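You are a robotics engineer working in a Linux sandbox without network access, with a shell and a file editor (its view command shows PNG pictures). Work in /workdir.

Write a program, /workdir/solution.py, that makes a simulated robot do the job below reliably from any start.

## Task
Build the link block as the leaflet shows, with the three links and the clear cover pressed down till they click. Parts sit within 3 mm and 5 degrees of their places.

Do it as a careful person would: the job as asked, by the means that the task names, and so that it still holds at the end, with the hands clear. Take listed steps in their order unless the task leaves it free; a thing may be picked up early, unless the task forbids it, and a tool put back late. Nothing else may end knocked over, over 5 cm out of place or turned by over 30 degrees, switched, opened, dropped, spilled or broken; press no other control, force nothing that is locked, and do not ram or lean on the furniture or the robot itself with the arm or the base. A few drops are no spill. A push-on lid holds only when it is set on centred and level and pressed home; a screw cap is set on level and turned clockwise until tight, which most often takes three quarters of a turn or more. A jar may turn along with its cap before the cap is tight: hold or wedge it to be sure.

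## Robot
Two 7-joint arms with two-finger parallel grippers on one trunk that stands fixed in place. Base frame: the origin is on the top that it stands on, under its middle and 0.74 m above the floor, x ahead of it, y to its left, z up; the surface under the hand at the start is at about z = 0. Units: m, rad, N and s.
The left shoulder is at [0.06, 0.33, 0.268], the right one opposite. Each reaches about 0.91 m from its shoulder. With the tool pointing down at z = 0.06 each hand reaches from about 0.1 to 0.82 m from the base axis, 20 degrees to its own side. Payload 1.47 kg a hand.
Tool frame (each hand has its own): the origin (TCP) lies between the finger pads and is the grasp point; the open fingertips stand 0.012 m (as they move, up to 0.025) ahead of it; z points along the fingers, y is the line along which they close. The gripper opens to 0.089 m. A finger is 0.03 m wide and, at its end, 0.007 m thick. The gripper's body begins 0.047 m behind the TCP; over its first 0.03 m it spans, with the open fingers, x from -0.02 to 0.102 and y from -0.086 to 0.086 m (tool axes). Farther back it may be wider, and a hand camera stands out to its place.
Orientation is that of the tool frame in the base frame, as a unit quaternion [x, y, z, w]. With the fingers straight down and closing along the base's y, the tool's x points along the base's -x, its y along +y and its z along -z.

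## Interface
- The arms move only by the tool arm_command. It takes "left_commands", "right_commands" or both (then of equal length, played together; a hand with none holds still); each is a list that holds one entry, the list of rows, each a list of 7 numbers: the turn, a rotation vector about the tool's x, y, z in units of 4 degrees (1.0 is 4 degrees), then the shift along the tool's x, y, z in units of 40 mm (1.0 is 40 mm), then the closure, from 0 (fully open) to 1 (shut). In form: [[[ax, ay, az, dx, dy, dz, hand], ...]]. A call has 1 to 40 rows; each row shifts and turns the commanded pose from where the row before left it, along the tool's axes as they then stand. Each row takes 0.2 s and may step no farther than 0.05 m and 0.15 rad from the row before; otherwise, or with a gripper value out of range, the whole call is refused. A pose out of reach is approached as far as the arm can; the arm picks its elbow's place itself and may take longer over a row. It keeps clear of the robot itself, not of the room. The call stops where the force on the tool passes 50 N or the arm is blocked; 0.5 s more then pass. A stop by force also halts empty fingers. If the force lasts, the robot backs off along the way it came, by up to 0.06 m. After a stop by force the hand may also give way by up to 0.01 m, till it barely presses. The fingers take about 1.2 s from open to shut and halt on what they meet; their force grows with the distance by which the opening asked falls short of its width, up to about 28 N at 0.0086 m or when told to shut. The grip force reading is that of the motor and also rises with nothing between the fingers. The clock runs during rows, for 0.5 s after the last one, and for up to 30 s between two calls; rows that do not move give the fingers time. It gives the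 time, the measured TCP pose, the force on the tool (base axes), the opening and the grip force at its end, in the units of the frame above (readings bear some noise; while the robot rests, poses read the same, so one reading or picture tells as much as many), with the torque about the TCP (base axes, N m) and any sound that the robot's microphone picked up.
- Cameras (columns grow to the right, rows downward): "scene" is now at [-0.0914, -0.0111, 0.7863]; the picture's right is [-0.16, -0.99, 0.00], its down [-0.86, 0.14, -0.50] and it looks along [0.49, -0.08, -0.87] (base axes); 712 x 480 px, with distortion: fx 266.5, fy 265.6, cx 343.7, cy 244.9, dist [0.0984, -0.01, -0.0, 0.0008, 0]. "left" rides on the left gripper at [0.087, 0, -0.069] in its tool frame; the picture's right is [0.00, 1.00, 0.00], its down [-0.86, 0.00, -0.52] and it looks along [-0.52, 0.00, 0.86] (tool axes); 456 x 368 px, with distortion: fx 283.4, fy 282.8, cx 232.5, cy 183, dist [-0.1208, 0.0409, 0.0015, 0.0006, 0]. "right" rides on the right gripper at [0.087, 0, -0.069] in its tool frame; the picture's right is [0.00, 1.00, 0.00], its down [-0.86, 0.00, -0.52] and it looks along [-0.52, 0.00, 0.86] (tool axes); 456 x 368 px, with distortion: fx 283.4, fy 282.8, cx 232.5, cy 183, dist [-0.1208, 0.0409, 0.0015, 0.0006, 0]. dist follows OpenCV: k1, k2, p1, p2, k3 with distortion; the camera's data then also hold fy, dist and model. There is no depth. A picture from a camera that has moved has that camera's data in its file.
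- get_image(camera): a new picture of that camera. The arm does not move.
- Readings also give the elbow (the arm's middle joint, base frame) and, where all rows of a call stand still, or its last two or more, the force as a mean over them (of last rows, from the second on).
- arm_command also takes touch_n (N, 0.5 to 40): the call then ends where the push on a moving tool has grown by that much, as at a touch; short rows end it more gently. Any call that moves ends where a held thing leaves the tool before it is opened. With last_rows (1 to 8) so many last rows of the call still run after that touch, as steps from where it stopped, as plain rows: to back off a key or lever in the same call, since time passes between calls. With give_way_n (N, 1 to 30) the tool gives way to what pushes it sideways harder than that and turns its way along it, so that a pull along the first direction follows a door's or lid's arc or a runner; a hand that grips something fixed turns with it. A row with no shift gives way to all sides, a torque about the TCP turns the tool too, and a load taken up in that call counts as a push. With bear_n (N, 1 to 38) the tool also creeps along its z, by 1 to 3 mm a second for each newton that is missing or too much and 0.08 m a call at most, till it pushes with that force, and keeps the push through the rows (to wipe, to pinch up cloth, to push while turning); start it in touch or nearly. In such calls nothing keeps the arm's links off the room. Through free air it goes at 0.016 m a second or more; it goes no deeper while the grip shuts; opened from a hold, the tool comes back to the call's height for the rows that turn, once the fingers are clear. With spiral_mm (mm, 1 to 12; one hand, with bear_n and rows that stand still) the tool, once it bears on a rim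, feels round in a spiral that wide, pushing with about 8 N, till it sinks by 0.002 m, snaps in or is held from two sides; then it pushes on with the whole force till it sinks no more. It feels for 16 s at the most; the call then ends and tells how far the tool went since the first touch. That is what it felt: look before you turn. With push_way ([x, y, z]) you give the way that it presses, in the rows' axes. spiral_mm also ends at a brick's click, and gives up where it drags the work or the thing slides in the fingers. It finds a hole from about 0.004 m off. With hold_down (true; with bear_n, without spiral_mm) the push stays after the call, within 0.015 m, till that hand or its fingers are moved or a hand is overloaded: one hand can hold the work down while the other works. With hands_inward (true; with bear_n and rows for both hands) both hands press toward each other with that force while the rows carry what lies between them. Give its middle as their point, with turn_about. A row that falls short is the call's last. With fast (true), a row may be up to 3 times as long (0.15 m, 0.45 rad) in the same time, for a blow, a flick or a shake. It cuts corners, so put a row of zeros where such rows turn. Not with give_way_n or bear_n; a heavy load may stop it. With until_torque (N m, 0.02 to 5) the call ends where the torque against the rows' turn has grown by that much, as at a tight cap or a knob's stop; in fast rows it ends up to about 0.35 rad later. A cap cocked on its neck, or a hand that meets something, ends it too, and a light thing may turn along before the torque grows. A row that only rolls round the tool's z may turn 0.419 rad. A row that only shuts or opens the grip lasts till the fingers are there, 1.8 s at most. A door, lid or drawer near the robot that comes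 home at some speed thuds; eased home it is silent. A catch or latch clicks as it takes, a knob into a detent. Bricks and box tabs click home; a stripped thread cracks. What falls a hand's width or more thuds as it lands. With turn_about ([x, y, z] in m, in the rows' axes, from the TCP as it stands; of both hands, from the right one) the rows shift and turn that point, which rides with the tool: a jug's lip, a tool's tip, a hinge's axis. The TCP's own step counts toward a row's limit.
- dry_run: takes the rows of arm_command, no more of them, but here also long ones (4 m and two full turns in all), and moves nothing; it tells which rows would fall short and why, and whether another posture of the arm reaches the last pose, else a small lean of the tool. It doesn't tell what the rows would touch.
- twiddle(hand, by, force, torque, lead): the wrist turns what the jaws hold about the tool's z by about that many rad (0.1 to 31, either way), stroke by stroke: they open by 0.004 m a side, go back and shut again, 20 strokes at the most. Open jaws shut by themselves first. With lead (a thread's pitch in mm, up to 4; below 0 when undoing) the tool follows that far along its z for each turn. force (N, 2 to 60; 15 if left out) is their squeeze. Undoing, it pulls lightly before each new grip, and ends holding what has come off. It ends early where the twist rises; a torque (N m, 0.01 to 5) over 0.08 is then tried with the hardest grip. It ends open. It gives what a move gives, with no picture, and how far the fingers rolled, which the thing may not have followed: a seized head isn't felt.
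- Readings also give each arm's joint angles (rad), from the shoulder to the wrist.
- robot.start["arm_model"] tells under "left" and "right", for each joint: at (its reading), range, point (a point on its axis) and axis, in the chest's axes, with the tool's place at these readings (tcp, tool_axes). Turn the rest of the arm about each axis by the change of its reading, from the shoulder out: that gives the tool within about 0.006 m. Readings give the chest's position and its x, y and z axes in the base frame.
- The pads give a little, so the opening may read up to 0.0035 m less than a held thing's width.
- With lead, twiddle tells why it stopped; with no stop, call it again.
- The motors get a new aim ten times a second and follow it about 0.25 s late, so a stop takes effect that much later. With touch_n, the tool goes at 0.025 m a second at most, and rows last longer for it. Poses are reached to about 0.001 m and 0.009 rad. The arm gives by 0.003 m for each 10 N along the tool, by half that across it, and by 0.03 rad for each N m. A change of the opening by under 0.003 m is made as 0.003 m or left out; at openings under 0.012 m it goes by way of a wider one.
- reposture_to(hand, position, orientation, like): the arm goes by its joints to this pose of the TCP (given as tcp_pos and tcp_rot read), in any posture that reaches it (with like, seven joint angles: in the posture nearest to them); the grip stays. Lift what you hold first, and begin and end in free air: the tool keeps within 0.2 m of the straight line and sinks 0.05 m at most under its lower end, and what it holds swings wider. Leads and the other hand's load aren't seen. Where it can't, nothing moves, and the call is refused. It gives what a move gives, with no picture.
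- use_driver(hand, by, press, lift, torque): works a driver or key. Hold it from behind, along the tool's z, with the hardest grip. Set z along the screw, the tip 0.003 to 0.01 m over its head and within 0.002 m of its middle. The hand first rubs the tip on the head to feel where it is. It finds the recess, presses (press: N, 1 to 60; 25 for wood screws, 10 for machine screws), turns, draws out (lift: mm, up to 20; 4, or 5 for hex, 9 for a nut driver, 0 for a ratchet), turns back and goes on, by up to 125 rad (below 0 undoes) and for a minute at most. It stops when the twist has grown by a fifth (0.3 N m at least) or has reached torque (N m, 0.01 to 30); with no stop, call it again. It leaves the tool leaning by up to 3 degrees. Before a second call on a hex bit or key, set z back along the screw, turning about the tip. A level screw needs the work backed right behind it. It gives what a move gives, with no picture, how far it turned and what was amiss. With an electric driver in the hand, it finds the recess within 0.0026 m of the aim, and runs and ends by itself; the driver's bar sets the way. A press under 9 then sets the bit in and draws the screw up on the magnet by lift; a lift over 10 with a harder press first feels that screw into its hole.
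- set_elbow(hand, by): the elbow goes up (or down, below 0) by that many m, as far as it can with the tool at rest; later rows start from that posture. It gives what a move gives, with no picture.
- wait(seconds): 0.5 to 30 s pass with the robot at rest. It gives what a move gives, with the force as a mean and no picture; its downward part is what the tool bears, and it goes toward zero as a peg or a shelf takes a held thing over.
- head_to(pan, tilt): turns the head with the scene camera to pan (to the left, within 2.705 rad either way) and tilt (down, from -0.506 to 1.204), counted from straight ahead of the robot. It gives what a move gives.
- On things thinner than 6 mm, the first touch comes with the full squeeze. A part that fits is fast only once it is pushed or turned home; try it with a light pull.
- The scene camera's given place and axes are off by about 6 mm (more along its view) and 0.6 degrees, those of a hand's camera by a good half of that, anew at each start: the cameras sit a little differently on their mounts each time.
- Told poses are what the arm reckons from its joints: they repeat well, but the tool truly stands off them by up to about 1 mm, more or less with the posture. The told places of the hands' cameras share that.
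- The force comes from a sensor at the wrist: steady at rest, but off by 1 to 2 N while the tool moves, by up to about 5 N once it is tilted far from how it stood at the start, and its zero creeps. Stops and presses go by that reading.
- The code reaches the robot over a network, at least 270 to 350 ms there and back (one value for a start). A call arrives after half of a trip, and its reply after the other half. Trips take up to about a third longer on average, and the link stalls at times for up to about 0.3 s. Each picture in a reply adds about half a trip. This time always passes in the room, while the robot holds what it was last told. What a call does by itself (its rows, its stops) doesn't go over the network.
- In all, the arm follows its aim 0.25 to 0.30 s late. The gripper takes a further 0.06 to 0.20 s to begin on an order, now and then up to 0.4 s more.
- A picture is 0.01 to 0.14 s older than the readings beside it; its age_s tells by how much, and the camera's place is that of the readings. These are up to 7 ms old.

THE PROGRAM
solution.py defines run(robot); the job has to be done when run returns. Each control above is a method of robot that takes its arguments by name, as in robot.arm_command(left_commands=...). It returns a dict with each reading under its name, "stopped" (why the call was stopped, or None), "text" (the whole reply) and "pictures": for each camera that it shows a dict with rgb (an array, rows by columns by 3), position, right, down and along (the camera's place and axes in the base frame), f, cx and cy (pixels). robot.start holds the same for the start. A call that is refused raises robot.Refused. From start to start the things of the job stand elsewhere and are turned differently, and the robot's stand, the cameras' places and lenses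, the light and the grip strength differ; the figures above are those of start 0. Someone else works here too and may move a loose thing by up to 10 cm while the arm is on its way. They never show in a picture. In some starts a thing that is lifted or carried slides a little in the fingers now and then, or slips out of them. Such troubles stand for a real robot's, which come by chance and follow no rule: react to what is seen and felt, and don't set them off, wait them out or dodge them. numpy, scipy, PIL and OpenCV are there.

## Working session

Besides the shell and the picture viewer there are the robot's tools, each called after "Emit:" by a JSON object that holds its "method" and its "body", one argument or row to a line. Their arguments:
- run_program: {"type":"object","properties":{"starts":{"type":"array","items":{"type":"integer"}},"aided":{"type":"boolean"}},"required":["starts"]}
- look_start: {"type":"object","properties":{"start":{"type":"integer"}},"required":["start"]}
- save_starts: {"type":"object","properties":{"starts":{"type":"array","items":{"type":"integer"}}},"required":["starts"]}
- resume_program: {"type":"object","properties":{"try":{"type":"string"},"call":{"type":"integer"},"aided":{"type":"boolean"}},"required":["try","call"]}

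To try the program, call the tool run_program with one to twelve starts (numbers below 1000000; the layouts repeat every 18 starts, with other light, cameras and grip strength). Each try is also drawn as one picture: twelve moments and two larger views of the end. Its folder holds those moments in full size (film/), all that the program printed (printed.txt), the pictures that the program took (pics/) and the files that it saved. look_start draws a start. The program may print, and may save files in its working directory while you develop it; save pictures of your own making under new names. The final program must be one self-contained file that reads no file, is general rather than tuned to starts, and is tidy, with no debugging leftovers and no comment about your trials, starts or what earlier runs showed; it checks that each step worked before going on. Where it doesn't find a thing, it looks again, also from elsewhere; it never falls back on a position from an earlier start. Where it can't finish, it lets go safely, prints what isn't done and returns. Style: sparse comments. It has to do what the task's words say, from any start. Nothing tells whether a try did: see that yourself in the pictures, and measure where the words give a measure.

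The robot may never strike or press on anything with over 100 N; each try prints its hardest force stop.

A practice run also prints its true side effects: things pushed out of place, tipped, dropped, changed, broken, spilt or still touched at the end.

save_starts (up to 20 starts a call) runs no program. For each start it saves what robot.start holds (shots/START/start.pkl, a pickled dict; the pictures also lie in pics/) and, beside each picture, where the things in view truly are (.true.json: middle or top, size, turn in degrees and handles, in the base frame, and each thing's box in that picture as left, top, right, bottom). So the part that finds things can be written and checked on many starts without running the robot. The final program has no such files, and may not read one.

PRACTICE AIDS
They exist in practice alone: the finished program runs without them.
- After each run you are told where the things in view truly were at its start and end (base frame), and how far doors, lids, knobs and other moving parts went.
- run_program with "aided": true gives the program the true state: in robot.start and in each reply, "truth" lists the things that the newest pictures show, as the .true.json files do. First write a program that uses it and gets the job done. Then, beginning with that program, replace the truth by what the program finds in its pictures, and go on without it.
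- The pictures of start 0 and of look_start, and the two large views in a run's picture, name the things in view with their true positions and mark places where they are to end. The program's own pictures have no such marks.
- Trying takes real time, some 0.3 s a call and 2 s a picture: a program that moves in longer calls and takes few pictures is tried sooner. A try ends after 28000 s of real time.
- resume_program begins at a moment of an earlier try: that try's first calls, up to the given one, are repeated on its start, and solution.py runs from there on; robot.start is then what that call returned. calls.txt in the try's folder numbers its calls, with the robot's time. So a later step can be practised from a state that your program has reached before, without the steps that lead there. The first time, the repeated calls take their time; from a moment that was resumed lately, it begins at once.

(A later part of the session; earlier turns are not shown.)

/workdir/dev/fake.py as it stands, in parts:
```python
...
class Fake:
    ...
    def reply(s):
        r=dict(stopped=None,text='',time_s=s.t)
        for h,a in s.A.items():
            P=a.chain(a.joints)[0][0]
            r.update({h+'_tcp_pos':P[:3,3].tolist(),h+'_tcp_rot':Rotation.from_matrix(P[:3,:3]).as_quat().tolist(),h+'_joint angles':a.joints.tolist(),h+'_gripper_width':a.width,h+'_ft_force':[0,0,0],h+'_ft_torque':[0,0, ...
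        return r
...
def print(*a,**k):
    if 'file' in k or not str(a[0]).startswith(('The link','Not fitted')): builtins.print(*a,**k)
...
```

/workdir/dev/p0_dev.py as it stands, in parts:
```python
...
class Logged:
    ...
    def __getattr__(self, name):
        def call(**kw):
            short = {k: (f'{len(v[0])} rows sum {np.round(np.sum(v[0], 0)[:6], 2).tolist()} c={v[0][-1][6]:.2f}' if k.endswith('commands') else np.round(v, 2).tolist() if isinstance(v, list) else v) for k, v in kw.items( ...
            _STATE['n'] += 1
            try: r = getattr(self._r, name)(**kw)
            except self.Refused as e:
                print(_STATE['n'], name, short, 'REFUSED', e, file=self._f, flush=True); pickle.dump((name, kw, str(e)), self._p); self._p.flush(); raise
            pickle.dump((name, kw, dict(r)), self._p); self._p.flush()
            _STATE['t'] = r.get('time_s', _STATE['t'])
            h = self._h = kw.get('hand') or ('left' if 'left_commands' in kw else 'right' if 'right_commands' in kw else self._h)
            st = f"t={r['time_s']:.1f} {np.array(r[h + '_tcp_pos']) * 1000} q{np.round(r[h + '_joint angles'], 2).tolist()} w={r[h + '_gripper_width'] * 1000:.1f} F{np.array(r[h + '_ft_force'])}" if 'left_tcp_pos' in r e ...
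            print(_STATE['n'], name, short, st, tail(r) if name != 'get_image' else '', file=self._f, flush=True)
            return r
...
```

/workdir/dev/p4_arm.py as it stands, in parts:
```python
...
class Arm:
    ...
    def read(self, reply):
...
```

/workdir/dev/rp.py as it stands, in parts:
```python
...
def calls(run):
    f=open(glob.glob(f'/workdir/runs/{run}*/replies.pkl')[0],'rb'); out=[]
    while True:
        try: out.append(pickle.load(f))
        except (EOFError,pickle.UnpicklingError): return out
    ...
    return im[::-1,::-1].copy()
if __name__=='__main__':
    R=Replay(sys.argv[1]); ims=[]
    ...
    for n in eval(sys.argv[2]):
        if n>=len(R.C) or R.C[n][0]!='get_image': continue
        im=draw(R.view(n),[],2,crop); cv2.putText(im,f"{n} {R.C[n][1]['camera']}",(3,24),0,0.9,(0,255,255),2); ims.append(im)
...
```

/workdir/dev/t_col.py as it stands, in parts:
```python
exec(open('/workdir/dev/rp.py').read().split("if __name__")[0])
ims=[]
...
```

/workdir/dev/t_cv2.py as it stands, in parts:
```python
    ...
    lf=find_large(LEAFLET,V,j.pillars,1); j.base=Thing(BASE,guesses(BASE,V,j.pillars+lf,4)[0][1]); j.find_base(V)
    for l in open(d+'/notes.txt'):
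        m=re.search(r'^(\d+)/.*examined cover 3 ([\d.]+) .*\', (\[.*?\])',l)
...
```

View /workdir/tmp/v.png

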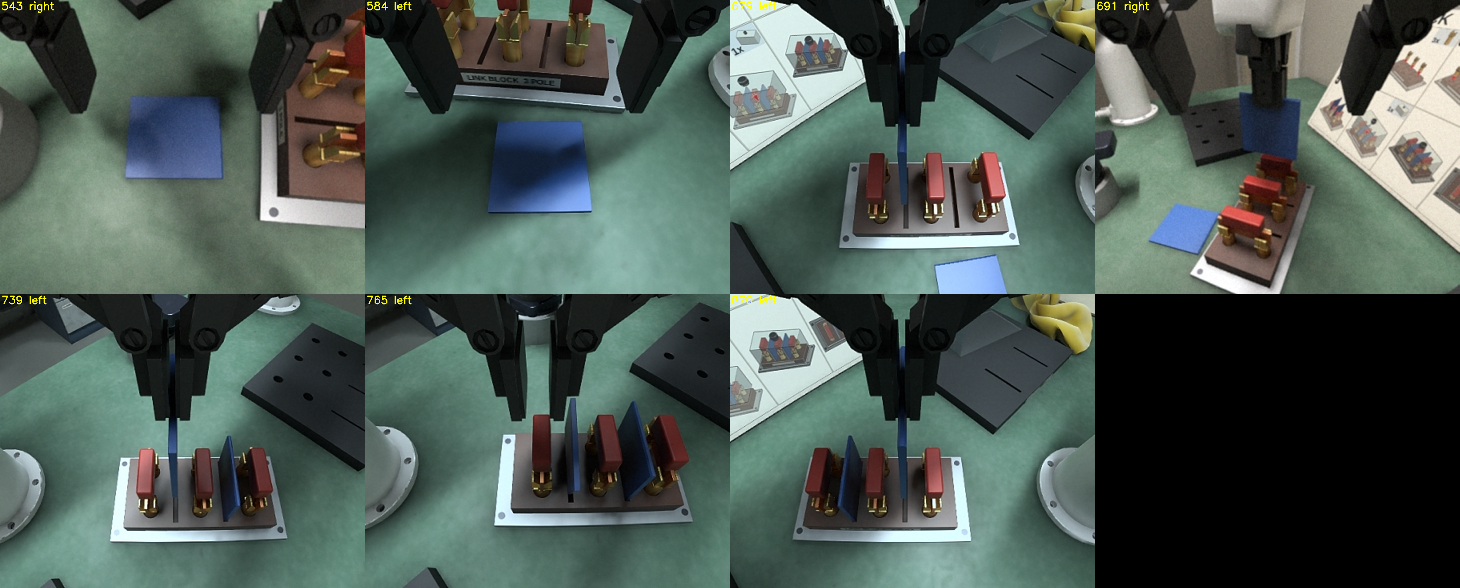

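```bash
cd /workdir && cat > /tmp/t.py <<'EOF'
exec(open('/workdir/dev/rp.py').read().split("if __name__")[0])
np.set_printoptions(precision=2)
for d in sorted(glob.glob('/workdir/runs/0*')):
    if not os.path.exists(d+'/replies.pkl') or d.split('/')[-1]<'015': continue
    N=open(d+'/notes.txt').read().split('\n'); kind=None; L=[]
    for l in N:
        if ' take ' in l: kind=l.split()[2]
        m=re.match(r'(\d+)/\d+ +(press|touch) (\S+) ',l)
        if m and kind==sys.argv[1] and m.group(2)=='press': L.append((int(m.group(1)),float(m.group(3))))
    if not L: continue
    C=calls(d.split('/')[-1])
    for n,h in L:
        a='left' if 'left_commands' in C[n][1] else 'right'
        k=next(i for i in range(n,0,-1) if C[i][0]=='get_image'); k=next(i for i in range(k,n) if a+'_commands' in C[i][1] and 'touch_n' in C[i][1])
        r0,r1=C[k][2],C[n][2]; Rm=Rotation.from_quat(r1[a+'_tcp_rot']).as_matrix()
        F=np.subtract(r1[a+'_ft_force'],r0[a+'_ft_force'])@Rm; T=np.subtract(r1[a+'_ft_torque'],r0[a+'_ft_torque'])@Rm
        print(d[-12:],n,a,'h',h,'F',F,'T',T,'x %.0f'%(1000*(0.08*F[0]-T[1])/F[2]))
EOF
python /tmp/t.py barrier; cat runs/01[578]*/notes.txt runs/021*/notes.txt | awk '/ take /{k=$3} /touch .*\(/{if(k=="barrier") printf "%s ", $3}'
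```

```text
0.2 1.5 -0.3 -0.2 19.8 15.5 -4.2 7.3 -0.1 -0.1 -0.2 20.9 27.0 14.9 -0.2 0.1 2.0 0.3 0.7 0.7 1.8 18.2 0.6 17.9 15.5 16.7 1.4 21.0 18.0 15.3 16.2 21.6 21.7 0.5 -0.1 -0.2 14.1 16.1 0.1 15.7 2.9 -0.2 Traceback (most recent call last):
  File "/tmp/t.py", line 5, in <module>
    N=open(d+'/notes.txt').read().split('\n'); kind=None; L=[]
      ~~~~^^^^^^^^^^^^^^^^
FileNotFoundError: [Errno 2] No such file or directory: '/workdir/runs/016_start0/notes.txt'
```

```bash
cd /workdir; ls; ls dev; wc -l dev/p*.py; cat dev/cfg.py
```

```text
__pycache__
dev
dev_bak014
dev_bak015
dev_bak017
dev_bak019
pics
runs
shots
solution.py
start0
tmp
__pycache__
build.sh
bv.py
cfg.py
collect.py
drops.pkl
drops.py
ed.py
exp2.py
exp3.py
fake.py
fake_l.py
fixL0.npy
fixR0.npy
fixes.pkl
kin0.py
lay.py
layouts.pkl
lib0.py
m1.py
m2.py
mc.py
mc2.py
meas.py
mont.py
off.py
p0_dev.py
p1_geom.py
p2_vision.py
p3_find.py
p4_arm.py
p5_job.py
rp.py
t2.sh
t_a.py
t_b.py
t_bar.py
t_c.py
t_col.py
t_cv.py
t_cv2.py
t_cv3.py
t_d.py
t_e.py
t_ex.py
t_f.py
t_find.py
t_g.py
t_h.py
t_i.py
t_j.py
t_k.py
t_mc.py
t_mc2.py
t_on.py
t_on2.py
t_slip.py
t_sv.py
vw.py
x.py
   49 dev/p0_dev.py
  131 dev/p1_geom.py
  287 dev/p2_vision.py
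  300 dev/p3_find.py
  387 dev/p4_arm.py
  790 dev/p5_job.py
 1944 total
dict(drops=[4,7,9,11], sigma=0.012)
```

```bash
cd /workdir; cat dev/p1_geom.py; cat dev/p0_dev.py
```

```text
"""Builds the link block: six fork terminals, three links, two barriers and the clear cover."""
import collections
import contextlib
import functools
import itertools
import math

import cv2
import numpy as np
from scipy import ndimage
from scipy.spatial import ConvexHull
from scipy.spatial.transform import Rotation

MM = 0.001
UP = np.array([0.0, 0.0, 1.0])


class Trouble(Exception):
    """A step did not work."""


class NoWay(Trouble):
    """The arm has no clear way to a pose."""


# ---------------------------------------------------------------- poses

def shift(x=0.0, y=0.0, z=0.0):
    pose = np.eye(4)
    pose[:3, 3] = x, y, z
    return pose


def spin(vector):
    pose = np.eye(4)
    pose[:3, :3] = cv2.Rodrigues(np.asarray(vector, float))[0]
    return pose


def turn(axis, degrees):
    return spin(np.eye(3)["xyz".index(axis)] * math.radians(degrees))


def flat(x, y, z, degrees):
    return shift(x, y, z) @ turn("z", degrees)


def pointing_down(position, yaw=0.0, lean=0.0):
    """Tool pose; the camera faces along yaw, and lean swings the fingers that way too."""
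    return flat(*position, yaw) @ turn("y", 180 - lean)


def raised(pose, height):
    return shift(z=height) @ pose


def backed(pose, distance):
    return pose @ shift(z=-distance)


def inverse(pose):
    out = np.eye(4)
    out[:3, :3] = pose[:3, :3].T
    out[:3, 3] = -pose[:3, :3].T @ pose[:3, 3]
    return out


def apply(pose, points):
    return np.asarray(points) @ pose[:3, :3].T + pose[:3, 3]


def rotvec(pose):
    return Rotation.from_matrix(pose[..., :3, :3]).as_rotvec()


def heading(vector):
    return math.degrees(math.atan2(vector[1], vector[0]))


def wrap(angle, period=360.0):
    return (angle + period / 2) % period - period / 2


def angle_between(a, b):
    return math.degrees(math.acos(np.clip(np.dot(a, b), -1, 1)))


def gap(a, b):
    """Distance (m) and angle (degrees) between two poses."""
    return np.linalg.norm(a[:3, 3] - b[:3, 3]), math.degrees(np.linalg.norm(rotvec(inverse(a) @ b)))


def unit(vectors):
    return vectors / np.maximum(np.linalg.norm(vectors, axis=-1, keepdims=True), 1e-12)


def moved_planes(pose, planes):
    return planes @ inverse(pose)


# ---------------------------------------------------------------- shapes

class Solid:
    """A convex body, given by its corners in mm."""

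    def __init__(self, corners, colour=None):
        self.corners = np.array(corners, float) * MM
        self.colour = colour
        hull = ConvexHull(self.corners)
        self.planes = hull.equations[np.unique(hull.equations.round(6) + 0.0, axis=0, return_index=True)[1]]
        self.edges = []
        for i, others in enumerate(hull.neighbors):
            for j in others[others > i]:
                normals = hull.equations[[i, j], :3]
                if normals[0] @ normals[1] < 0.9999:
                    ends = sorted(set(hull.simplices[i]) & set(hull.simplices[j]))
                    self.edges.append((*self.corners[ends], *normals))


def box(x, y, z, colour=None):
    spans = [span if isinstance(span, tuple) else (-span, span) for span in (x, y, z)]
    return Solid(list(itertools.product(*spans)), colour)


def ring(x, y, z, radius, count=24):
    angles = np.arange(count) * 2 * math.pi / count
    return [(x + radius * math.cos(a), y + radius * math.sin(a), z) for a in angles]


def rectangle(x, y, z, half_x, half_y):
    return [(x + i * half_x, y + j * half_y, z) for i, j in ((-1, -1), (1, -1), (1, 1), (-1, 1))]


import pickle, re, time, sys
np.set_printoptions(precision=1, suppress=True, linewidth=250)
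_NOTES = None
_STATE = dict(n=0, t=0.0)
def note(*a):
    global _NOTES
    if _NOTES is None: _NOTES = open('notes.txt', 'w')
    print('%d/%.0f' % (_STATE['n'], _STATE['t']), *[round(float(x), 2) if isinstance(x, np.floating) else x for x in a], file=_NOTES, flush=True)
def fixstr(F): return f'{F[:3,3]*1000} {np.round(np.degrees(rotvec(F)),2).tolist()}'
def delta(a, b, axes=np.eye(4)):
    R = axes[:3, :3]
    d = (b[:3, 3] - a[:3, 3]) @ R * 1000; r = np.degrees(rotvec(b @ inverse(a))) @ R
    return '(%.1f %.1f %.1f|%.1f %.1f %.1f)' % (*d, *r)
def tail(r): return ' | '.join(l for l in r['text'].split('\n') if l and not re.match(r'(left_|right_|chest|head|time_s|left joints|right joints)', l))[:300]
class Logged:
    def __init__(self, robot):
        self._r, self.start, self.Refused = robot, robot.start, robot.Refused
        self._f = open('log.txt', 'w'); self._p = open('replies.pkl', 'wb'); self._h = 'left'
        pickle.dump(('start', {}, dict(robot.start)), self._p)
    def __getattr__(self, name):
        def call(**kw):
            short = {k: (f'{len(v[0])} rows sum {np.round(np.sum(v[0], 0)[:6], 2).tolist()} c={v[0][-1][6]:.2f}' if k.endswith('commands') else np.round(v, 2).tolist() if isinstance(v, list) else v) for k, v in kw.items()}
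            _STATE['n'] += 1
            try: r = getattr(self._r, name)(**kw)
            except self.Refused as e:
                print(_STATE['n'], name, short, 'REFUSED', e, file=self._f, flush=True); pickle.dump((name, kw, str(e)), self._p); self._p.flush(); raise
            pickle.dump((name, kw, dict(r)), self._p); self._p.flush()
            _STATE['t'] = r.get('time_s', _STATE['t'])
            h = self._h = kw.get('hand') or ('left' if 'left_commands' in kw else 'right' if 'right_commands' in kw else self._h)
            st = f"t={r['time_s']:.1f} {np.array(r[h + '_tcp_pos']) * 1000} q{np.round(r[h + '_joint angles'], 2).tolist()} w={r[h + '_gripper_width'] * 1000:.1f} F{np.array(r[h + '_ft_force'])}" if 'left_tcp_pos' in r else ''
            print(_STATE['n'], name, short, st, tail(r) if name != 'get_image' else '', file=self._f, flush=True)
            return r
        return call

import os
def HOOK(*starts): return any(os.getcwd().endswith('start%d' % n) for n in starts)

CFG = eval(open('/workdir/dev/cfg.py').read()) if '/runs/' in os.getcwd() else {}
def DROP(kind, seat):
    if not CFG.get('drops'): return False
    if not hasattr(DROP, 'rng'):
        DROP.rng = np.random.default_rng([int(x) for x in re.findall(r'\d+', os.getcwd())]); DROP.at = list(CFG['drops']); DROP.sigma = CFG.get('sigma', 0.012)
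    i = next(i for i, (k, s) in enumerate(STEPS) if k is kind and np.allclose(s[:3, 3], seat[:3, 3]))
    if i in DROP.at: DROP.at.remove(i); return True
def DUMP(part, views, job):
    if '/runs/' in os.getcwd():
        with open('exam.pkl', 'ab') as f: pickle.dump(dict(n=_STATE['n'], kind=part.kind.name, pose=part.pose, views=[v.n for v in views], known=[(t.kind.name, t.pose) for t in job.things(part)], fitted=len(job.fitted), base=job.base.pose), f)
```

```bash
cd /workdir; cat dev/p2_vision.py
```

```text
# ---------------------------------------------------------------- the things

class Kind:
    """What one sort of thing looks like: convex solids, and marks drawn on upward faces."""

    def __init__(self, name, solids, step, marks=(), clear=False):
        self.name, self.solids, self.clear = name, solids, clear
        self.corners = np.vstack([solid.corners for solid in solids])
        self.low, self.high = self.corners.min(0), self.corners.max(0)
        self.middle = (self.low + self.high) / 2
        self.radius = np.linalg.norm(self.high - self.middle)
        self.block = box(*zip(self.low / MM, self.high / MM)).planes
        plain = all(len(solid.planes) == 6 for solid in solids)
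        self.blocks = [solid.planes for solid in solids] if plain else [self.block]
        spans = [np.linspace(a, b, math.ceil((b - a) / 0.022) + 1) for a, b in zip(self.low, self.high)]
        self.filling = np.array([(*point, 0.002) for point in itertools.product(*spans)])
        edges = [edge for solid in solids for edge in solid.edges]
        for mark in marks:
            mark = np.array(mark) * MM
            edges += [(a, b, UP, -UP) for a, b in zip(mark, np.roll(mark, 1, 0))]
        samples = []
        for a, b, first, second in edges:
            count = max(1, round(np.linalg.norm(b - a) / MM / step))
            samples += [(a + (b - a) * (i + 0.5) / count, unit(b - a), first, second) for i in range(count)]
        self.points, self.tangents, self.first, self.second = np.array(samples).transpose(1, 0, 2)
        self.sharp = (self.first * self.second).sum(1) < 0.85


def prong(side):
    outline = ((1.6, 36), (8.2, 36), (8.2, 50), (6.3, 50), (1.6, 45.3))
    return Solid([(x, side * y, z) for x in (-6, 6) for y, z in outline], "gold")


def cylinder(radius, bottom, top, colour):
    return Solid(ring(0, 0, bottom, radius) + ring(0, 0, top, radius), colour)


HOLES = [(x, y) for y in (22, -22) for x in (-52, 0, 52)]
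TERMINAL = Kind("terminal", [cylinder(7, 0.4, 34, "gold"), box(7, 8.2, (34, 36), "gold"), prong(1), prong(-1)], 1.8)
LINK = Kind("link", [box(1.5, 31, (0, 20), "copper"), box(6.8, 21.8, (18.2, 35.8), "red")], 1.6)
BARRIER = Kind("barrier", [box(2, 34, (0, 74), "blue")], 1.4)
KNOB = Kind("knob", [cylinder(13.3, 91.5, 104.3, "dark")], 4, clear=True)
COVER = Kind("cover", [box(83.1, 43.1, (0, 84)), *KNOB.solids], 4, clear=True)
OPENINGS = [ring(x, y, 28, 7.87, 12) for x, y in HOLES] + [rectangle(x, 0, 28, 2.25, 34.6) for x in (-26, 26)]
BASE = Kind("base", [box(97.4, 51.6, (0, 8.5), "silver"), box(80, 40, (8.5, 28), "brown")], 4, OPENINGS)
BOARD = Kind("board", [box(130, 100, (0, 18), "dark")], 8)
LEAFLET = Kind("leaflet", [Solid(rectangle(0, 0, 0, 210, 97) + rectangle(0, 0, 265, 210, 2), "white")], 12)
PILLAR = Kind("pillar", [Solid(ring(0, 0, 0, 64, 12) + ring(0, 0, 260, 60, 12), "white")], 50)


def assembly(fitted):
    """The base and the parts in it as one kind of thing."""
    solids = [Solid(apply(seat, solid.corners) / MM, solid.colour) for kind, seat in fitted for solid in kind.solids]
    return Kind("base", BASE.solids + solids, 4, OPENINGS)


class Thing:
    def __init__(self, kind, pose, doubtful=True):
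        self.kind, self.pose, self.doubtful = kind, pose, doubtful
        self.views = {}

    @property
    def middle(self):
        return apply(self.pose, self.kind.middle)

    @property
    def block(self):
        return moved_planes(self.pose, self.kind.block)

    @property
    def blocks(self):
        return [moved_planes(self.pose, planes) for planes in self.kind.blocks]

    def bodies(self, colour=None):
        """The planes of its opaque solids, or of those of one colour."""
        return [moved_planes(self.pose, solid.planes) for solid in self.kind.solids
                if solid.colour and colour in (None, solid.colour)]


def hidden(eye, points, bodies, margin):
    """Which points lie behind or inside convex bodies that are grown by the margin."""
    out = np.zeros(len(points), bool)
    for planes in bodies:
        distance = planes[:, :3] @ eye + planes[:, 3] - margin
        rate = (points - eye) @ planes[:, :3].T
        at = -distance / np.where(abs(rate) < 1e-12, 1e-12, rate)
        out |= np.where(rate < 0, at, 0).max(1) < np.where(rate < 0, 1, at).min(1).clip(max=1)
    return out


# ---------------------------------------------------------------- pictures

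def finger_solids(width):
    half, tip = width / 2 / MM, fingertip(width) / MM
    solids = []
    for side in (-1, 1):
        pad = [(x, half + y, tip - z) for x in (-15, 15) for y in (0, 7) for z in (0, 42)]
        back = [(x, half + y, tip - z) for x in (-8, 8) for y in (7, 12.5) for z in (7, 42)]
        lever = [(x, y, z) for x in (-18, 18)
                 for y, z in ((half + 1, tip - 42), (half + 19, tip - 36), (46 + 0.9 * half, tip - 72), (62, -75),
                              (6, -50))]
        solids += [Solid(np.array(corners) * (1, side, 1)) for corners in (pad, back, lever)]
    return solids


def sample(image, pixels):
    pixels = pixels.astype(np.float32)
    return cv2.remap(image, pixels[..., 0], pixels[..., 1], cv2.INTER_LINEAR)


def ramp(value, zero, one):
    return np.clip((value - zero) / (one - zero), 0, 1)


def colour_maps(rgb):
    """How much each pixel looks like each colour, with the green mat as the reference."""
    level = np.log(rgb + 8)
    red, blue, light = level[..., 0] - level[..., 1], level[..., 2] - level[..., 1], level.max(2)
    mat = (red < -0.1) & (blue < -0.04) & (blue > -0.35) & (light > 4)
    if mat.mean() < 0.03:
        red, blue, light = red + 0.16, blue + 0.19, light - 4.85
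    else:
        red, blue, light = (channel - np.median(channel[mat]) for channel in (red, blue, light))
    warmth = red + 0.45 * blue
    white = ramp(np.hypot(red - 0.21, blue - 0.08), 0.2, 0.12) * ramp(light, 0, 0.25)
    glare = white * ramp(light, 0.3, 0.5)
    return {
        "gold": np.maximum(ramp(blue, -0.03, -0.18) * ramp(red, 0.08, 0.16) * ramp(warmth, 0.48, 0.36), 0.5 * glare),
        "red": ramp(red, 0.5, 0.66) * ramp(blue, -0.18, -0.08),
        "copper": np.maximum(ramp(warmth, 0.22, 0.38) * ramp(blue, 0.02, -0.08), 0.8 * glare),
        "blue": ramp(blue, 0.24, 0.36),
        "brown": ramp(red, 0.22, 0.29) * ramp(red, 0.72, 0.6) * ramp(blue, -0.15, -0.05),
        "dark": ramp(np.hypot(red - 0.17, blue - 0.15), 0.13, 0.08) * ramp(light, 0.15, -0.05),
        "black": ramp(light, -0.3, -1.2),
        "white": white}


# The colours against which a part's colour stands out.
UNLIKE = {"gold": ("brown", "silver", "red", "blue"), "copper": ("brown", "silver", "blue"),
          "red": ("brown", "silver", "gold", "copper", "blue"), "blue": ("brown", "silver", "gold", "copper", "red"),
          "black": ("brown", "silver", "gold", "copper", "red", "blue", "white")}


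class View:
    """One picture of a hand's camera."""

    def __init__(self, picture, arm):
        self.arm, self.tool = arm, arm.pose
        self.n = _STATE['n']  # DEV
        self.told = shift(*picture["position"])
        self.told[:3, :3] = Rotation.from_matrix(
            np.array([picture[axis] for axis in ("right", "down", "along")]).T).as_matrix()
        self.focal = np.array([picture["f"], picture.get("fy", picture["f"])])
        self.centre = np.array([picture["cx"], picture["cy"]])
        self.distortion = [*picture.get("dist", ()), 0, 0, 0, 0, 0][:5]
        self.rgb = cv2.GaussianBlur(np.asarray(picture["rgb"], np.float32), (0, 0), 0.6)
        self.colours = colour_maps(self.rgb)
        yellow = (self.colours["gold"] > 0.6).astype(np.uint8)
        blobs = ndimage.label(yellow)[0]
        wide = cv2.distanceTransform(yellow, cv2.DIST_L2, 3) > 0.017 * self.focal[0] / self.told[2, 3]
        self.cloth = np.isin(blobs, blobs[wide])
        self.colours["gold"][ndimage.binary_dilation(self.cloth, iterations=2)] = 0
        self.size = np.array(self.rgb.shape[1::-1])
        self.hand = finger_solids(arm.width)
        self.fingers = [moved_planes(arm.pose, solid.planes) for solid in self.hand]
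        if gap(arm.pose, arm.other.pose)[0] < 0.35:
            self.fingers += [moved_planes(arm.other.pose, solid.planes) for solid in finger_solids(arm.other.width)]

    @property
    def pose(self):
        return self.told @ self.arm.camera_fix

    def project(self, points):
        local = apply(inverse(self.pose), points)
        depth = np.maximum(local[..., 2], 1e-6)
        x, y = local[..., 0] / depth, local[..., 1] / depth
        k1, k2, p1, p2, k3 = self.distortion
        r2 = np.minimum(x * x + y * y, 2.0)
        scale = 1 + r2 * (k1 + r2 * (k2 + r2 * k3))
        bent = np.stack([x * scale + 2 * p1 * x * y + p2 * (r2 + 2 * x * x),
                         y * scale + p1 * (r2 + 2 * y * y) + 2 * p2 * x * y], -1)
        return np.where(r2[..., None] < 2, bent * self.focal + self.centre, -999.0)

    def inside(self, pixels, border=0):
        return ((pixels > border) & (pixels < self.size - 1 - border)).all(-1)

    def sight(self, things, colour):
        """For each pixel, how far below a height of 1 m the colour shows clear of the fingers and the things."""
        depths = np.where(self.cloth, 0, 2).astype(np.float32)
        shapes = [(0, self.tool, solid) for solid in self.hand]
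        for thing in things:
            shapes += [(1 - apply(thing.pose, solid.corners)[:, 2].max() if solid.colour in UNLIKE.get(colour, ()) else 0,
                        thing.pose, solid) for solid in thing.kind.solids if solid.colour]
        for depth, pose, solid in sorted(shapes, key=lambda shape: -shape[0]):
            ends = np.array([edge[:2] for edge in solid.edges])
            pixels = self.project(apply(pose, np.linspace(ends[:, 0], ends[:, 1], 24).reshape(-1, 3)))
            pixels = pixels[pixels[:, 0] > -999]
            if len(pixels) > 2:
                cv2.fillConvexPoly(depths, cv2.convexHull(pixels.round().astype(np.int32)), float(depth))
        return cv2.erode(depths, np.ones((5, 5)))

    def edges(self, thing, bodies, reach):
        """Points on the thing's visible edges, their pixel rates, and the picture's edges across each."""
        kind, eye = thing.kind, self.pose[:3, 3]
        sight = unit(apply(inverse(thing.pose), eye) - kind.points)
        first, second = (kind.first * sight).sum(1), (kind.second * sight).sum(1)
        facing = np.minimum(first, second) > 0.12
        if kind.clear:
            facing |= (np.maximum(first, second) < -0.12) & (kind.points[:, 2] < 0.09)
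        use = np.flatnonzero((first * second < 0) | kind.sharp & facing)
        points = apply(thing.pose, kind.points[use])
        pixels = self.project(points)
        keep = self.inside(pixels, reach + 2)
        keep[keep] = ~(hidden(eye, points[keep], thing.bodies(), -0.2 * MM)
                       | hidden(eye, points[keep], bodies, MM) | hidden(eye, points[keep], self.fingers, 1.5 * MM))
        points, pixels, use = points[keep], pixels[keep], use[keep]
        steps = np.arange(-reach - 1, reach + 1.1, 0.5)
        if not len(points):
            return points, points, *np.zeros((2, 0, len(steps) - 4))
        rates = (self.project(points[:, None] + 1e-5 * np.eye(3)) - pixels[:, None]) / 1e-5
        along = unit(np.einsum("nij,ni->nj", rates, kind.tangents[use] @ thing.pose[:3, :3].T))
        across = along[:, ::-1] * (1, -1)
        rays = pixels[:, None] + steps[:, None] * across[:, None]
        profile = sum(sample(self.rgb, rays + side * along[:, None]) for side in (-1.2, 0, 1.2)) / 3
        slope = np.linalg.norm(profile[:, 2:] - profile[:, :-2], axis=2)
        before, middle, after = slope[:, :-2], slope[:, 1:-1], slope[:, 2:]
        peak = (middle > before) & (middle >= after)
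        offsets = steps[2:-2] + 0.25 * (before - after) / np.where(peak, before + after - 2 * middle, np.inf)
        faint = (1.5 + 0.012 * profile[:, 2:-2].mean(2)) * (1 if kind.clear else 2.5)
        strength = peak * middle ** 2 / (middle ** 2 + faint ** 2) * np.sqrt(middle / (middle.max(1, keepdims=True) + 1e-6))
        return points, np.einsum("nij,nj->ni", rates, across), offsets, strength


def bodies_near(thing, things, colour=None):
    return [planes for other in things if other is not thing
            and np.linalg.norm(other.middle - thing.middle) < other.kind.radius + thing.kind.radius + 0.1
            for planes in other.bodies(colour)]


def support(thing, views, others=(), both_ways=False):
    """The share of the thing's edge points that meet an edge in the pictures;
    with both_ways, the lesser share of those that fix it along its x and along its y."""
    bodies = bodies_near(thing, others)
    found = [view.edges(thing, bodies, 2)[1:] for view in views]
    rates, offsets, strength = (np.vstack(column) for column in zip(*found))
    hits = (strength * np.exp(-0.5 * (offsets / 0.8) ** 2)).max(1, initial=0)
    weights = (unit(rates) @ thing.pose[:3, :2]) ** 2 if both_ways else np.ones((len(hits), 1))
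    return (hits @ weights / (weights.sum(0) + 1)).min()


def refine(things, views, spread, reaches=(4, 2, 1.5), others=(), axes=np.eye(3), lens=None):
    """Fits things to the pictures' edges. Spread (mm, degrees) tells how far each may move along and about the axes;
    lens tells the same for the views' camera."""
    spreads = np.array([spread] * len(things) + [lens or [0] * 6], float) * np.repeat([MM, math.pi / 180], 3)
    free = np.flatnonzero(spreads)
    stiffness = np.diag(spreads.ravel()[free] ** -2.0)
    total = np.zeros(len(free))
    for reach in reaches:
        rows, offsets, strengths = [], [], []
        for index, thing in enumerate(things):
            bodies = bodies_near(thing, [*things, *others])
            for view in views:
                points, rates, offset, strength = view.edges(thing, bodies, math.ceil(reach + 1))
                row = np.zeros((len(points), *spreads.shape))
                row[:, index] = np.hstack([rates @ axes, np.cross(points - thing.middle, rates) @ axes])
                camera = view.pose
                row[:, -1] = -np.hstack([rates @ camera[:3, :3], np.cross(points - camera[:3, 3], rates) @ camera[:3, :3]])
                rows.append(row.reshape(len(points), spreads.size)[:, free])
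                offsets.append(offset)
                strengths.append(strength)
        rows, offsets, strengths = np.vstack(rows), np.vstack(offsets), np.vstack(strengths)
        step = np.zeros(len(free))
        for width in np.geomspace(0.7, 0.35, 10) * reach:
            weights = strengths * np.exp(-0.5 * ((offsets - (rows @ step)[:, None]) / width) ** 2)
            weights /= weights.sum(1, keepdims=True) + 0.15
            normal = rows.T @ (rows * weights.sum(1)[:, None]) / 4 + stiffness
            step = np.linalg.solve(normal, rows.T @ (weights * offsets).sum(1) / 4 - stiffness @ total)
        total += step
        steps = np.zeros(spreads.shape)
        steps.flat[free] = step
        for thing, move in zip(things, steps):
            middle = thing.middle
            thing.pose = shift(*middle + axes @ move[:3]) @ spin(axes @ move[3:]) @ shift(*-middle) @ thing.pose
        if lens:
            views[0].arm.camera_fix = views[0].arm.camera_fix @ shift(*steps[-1, :3]) @ spin(steps[-1, 3:])
```

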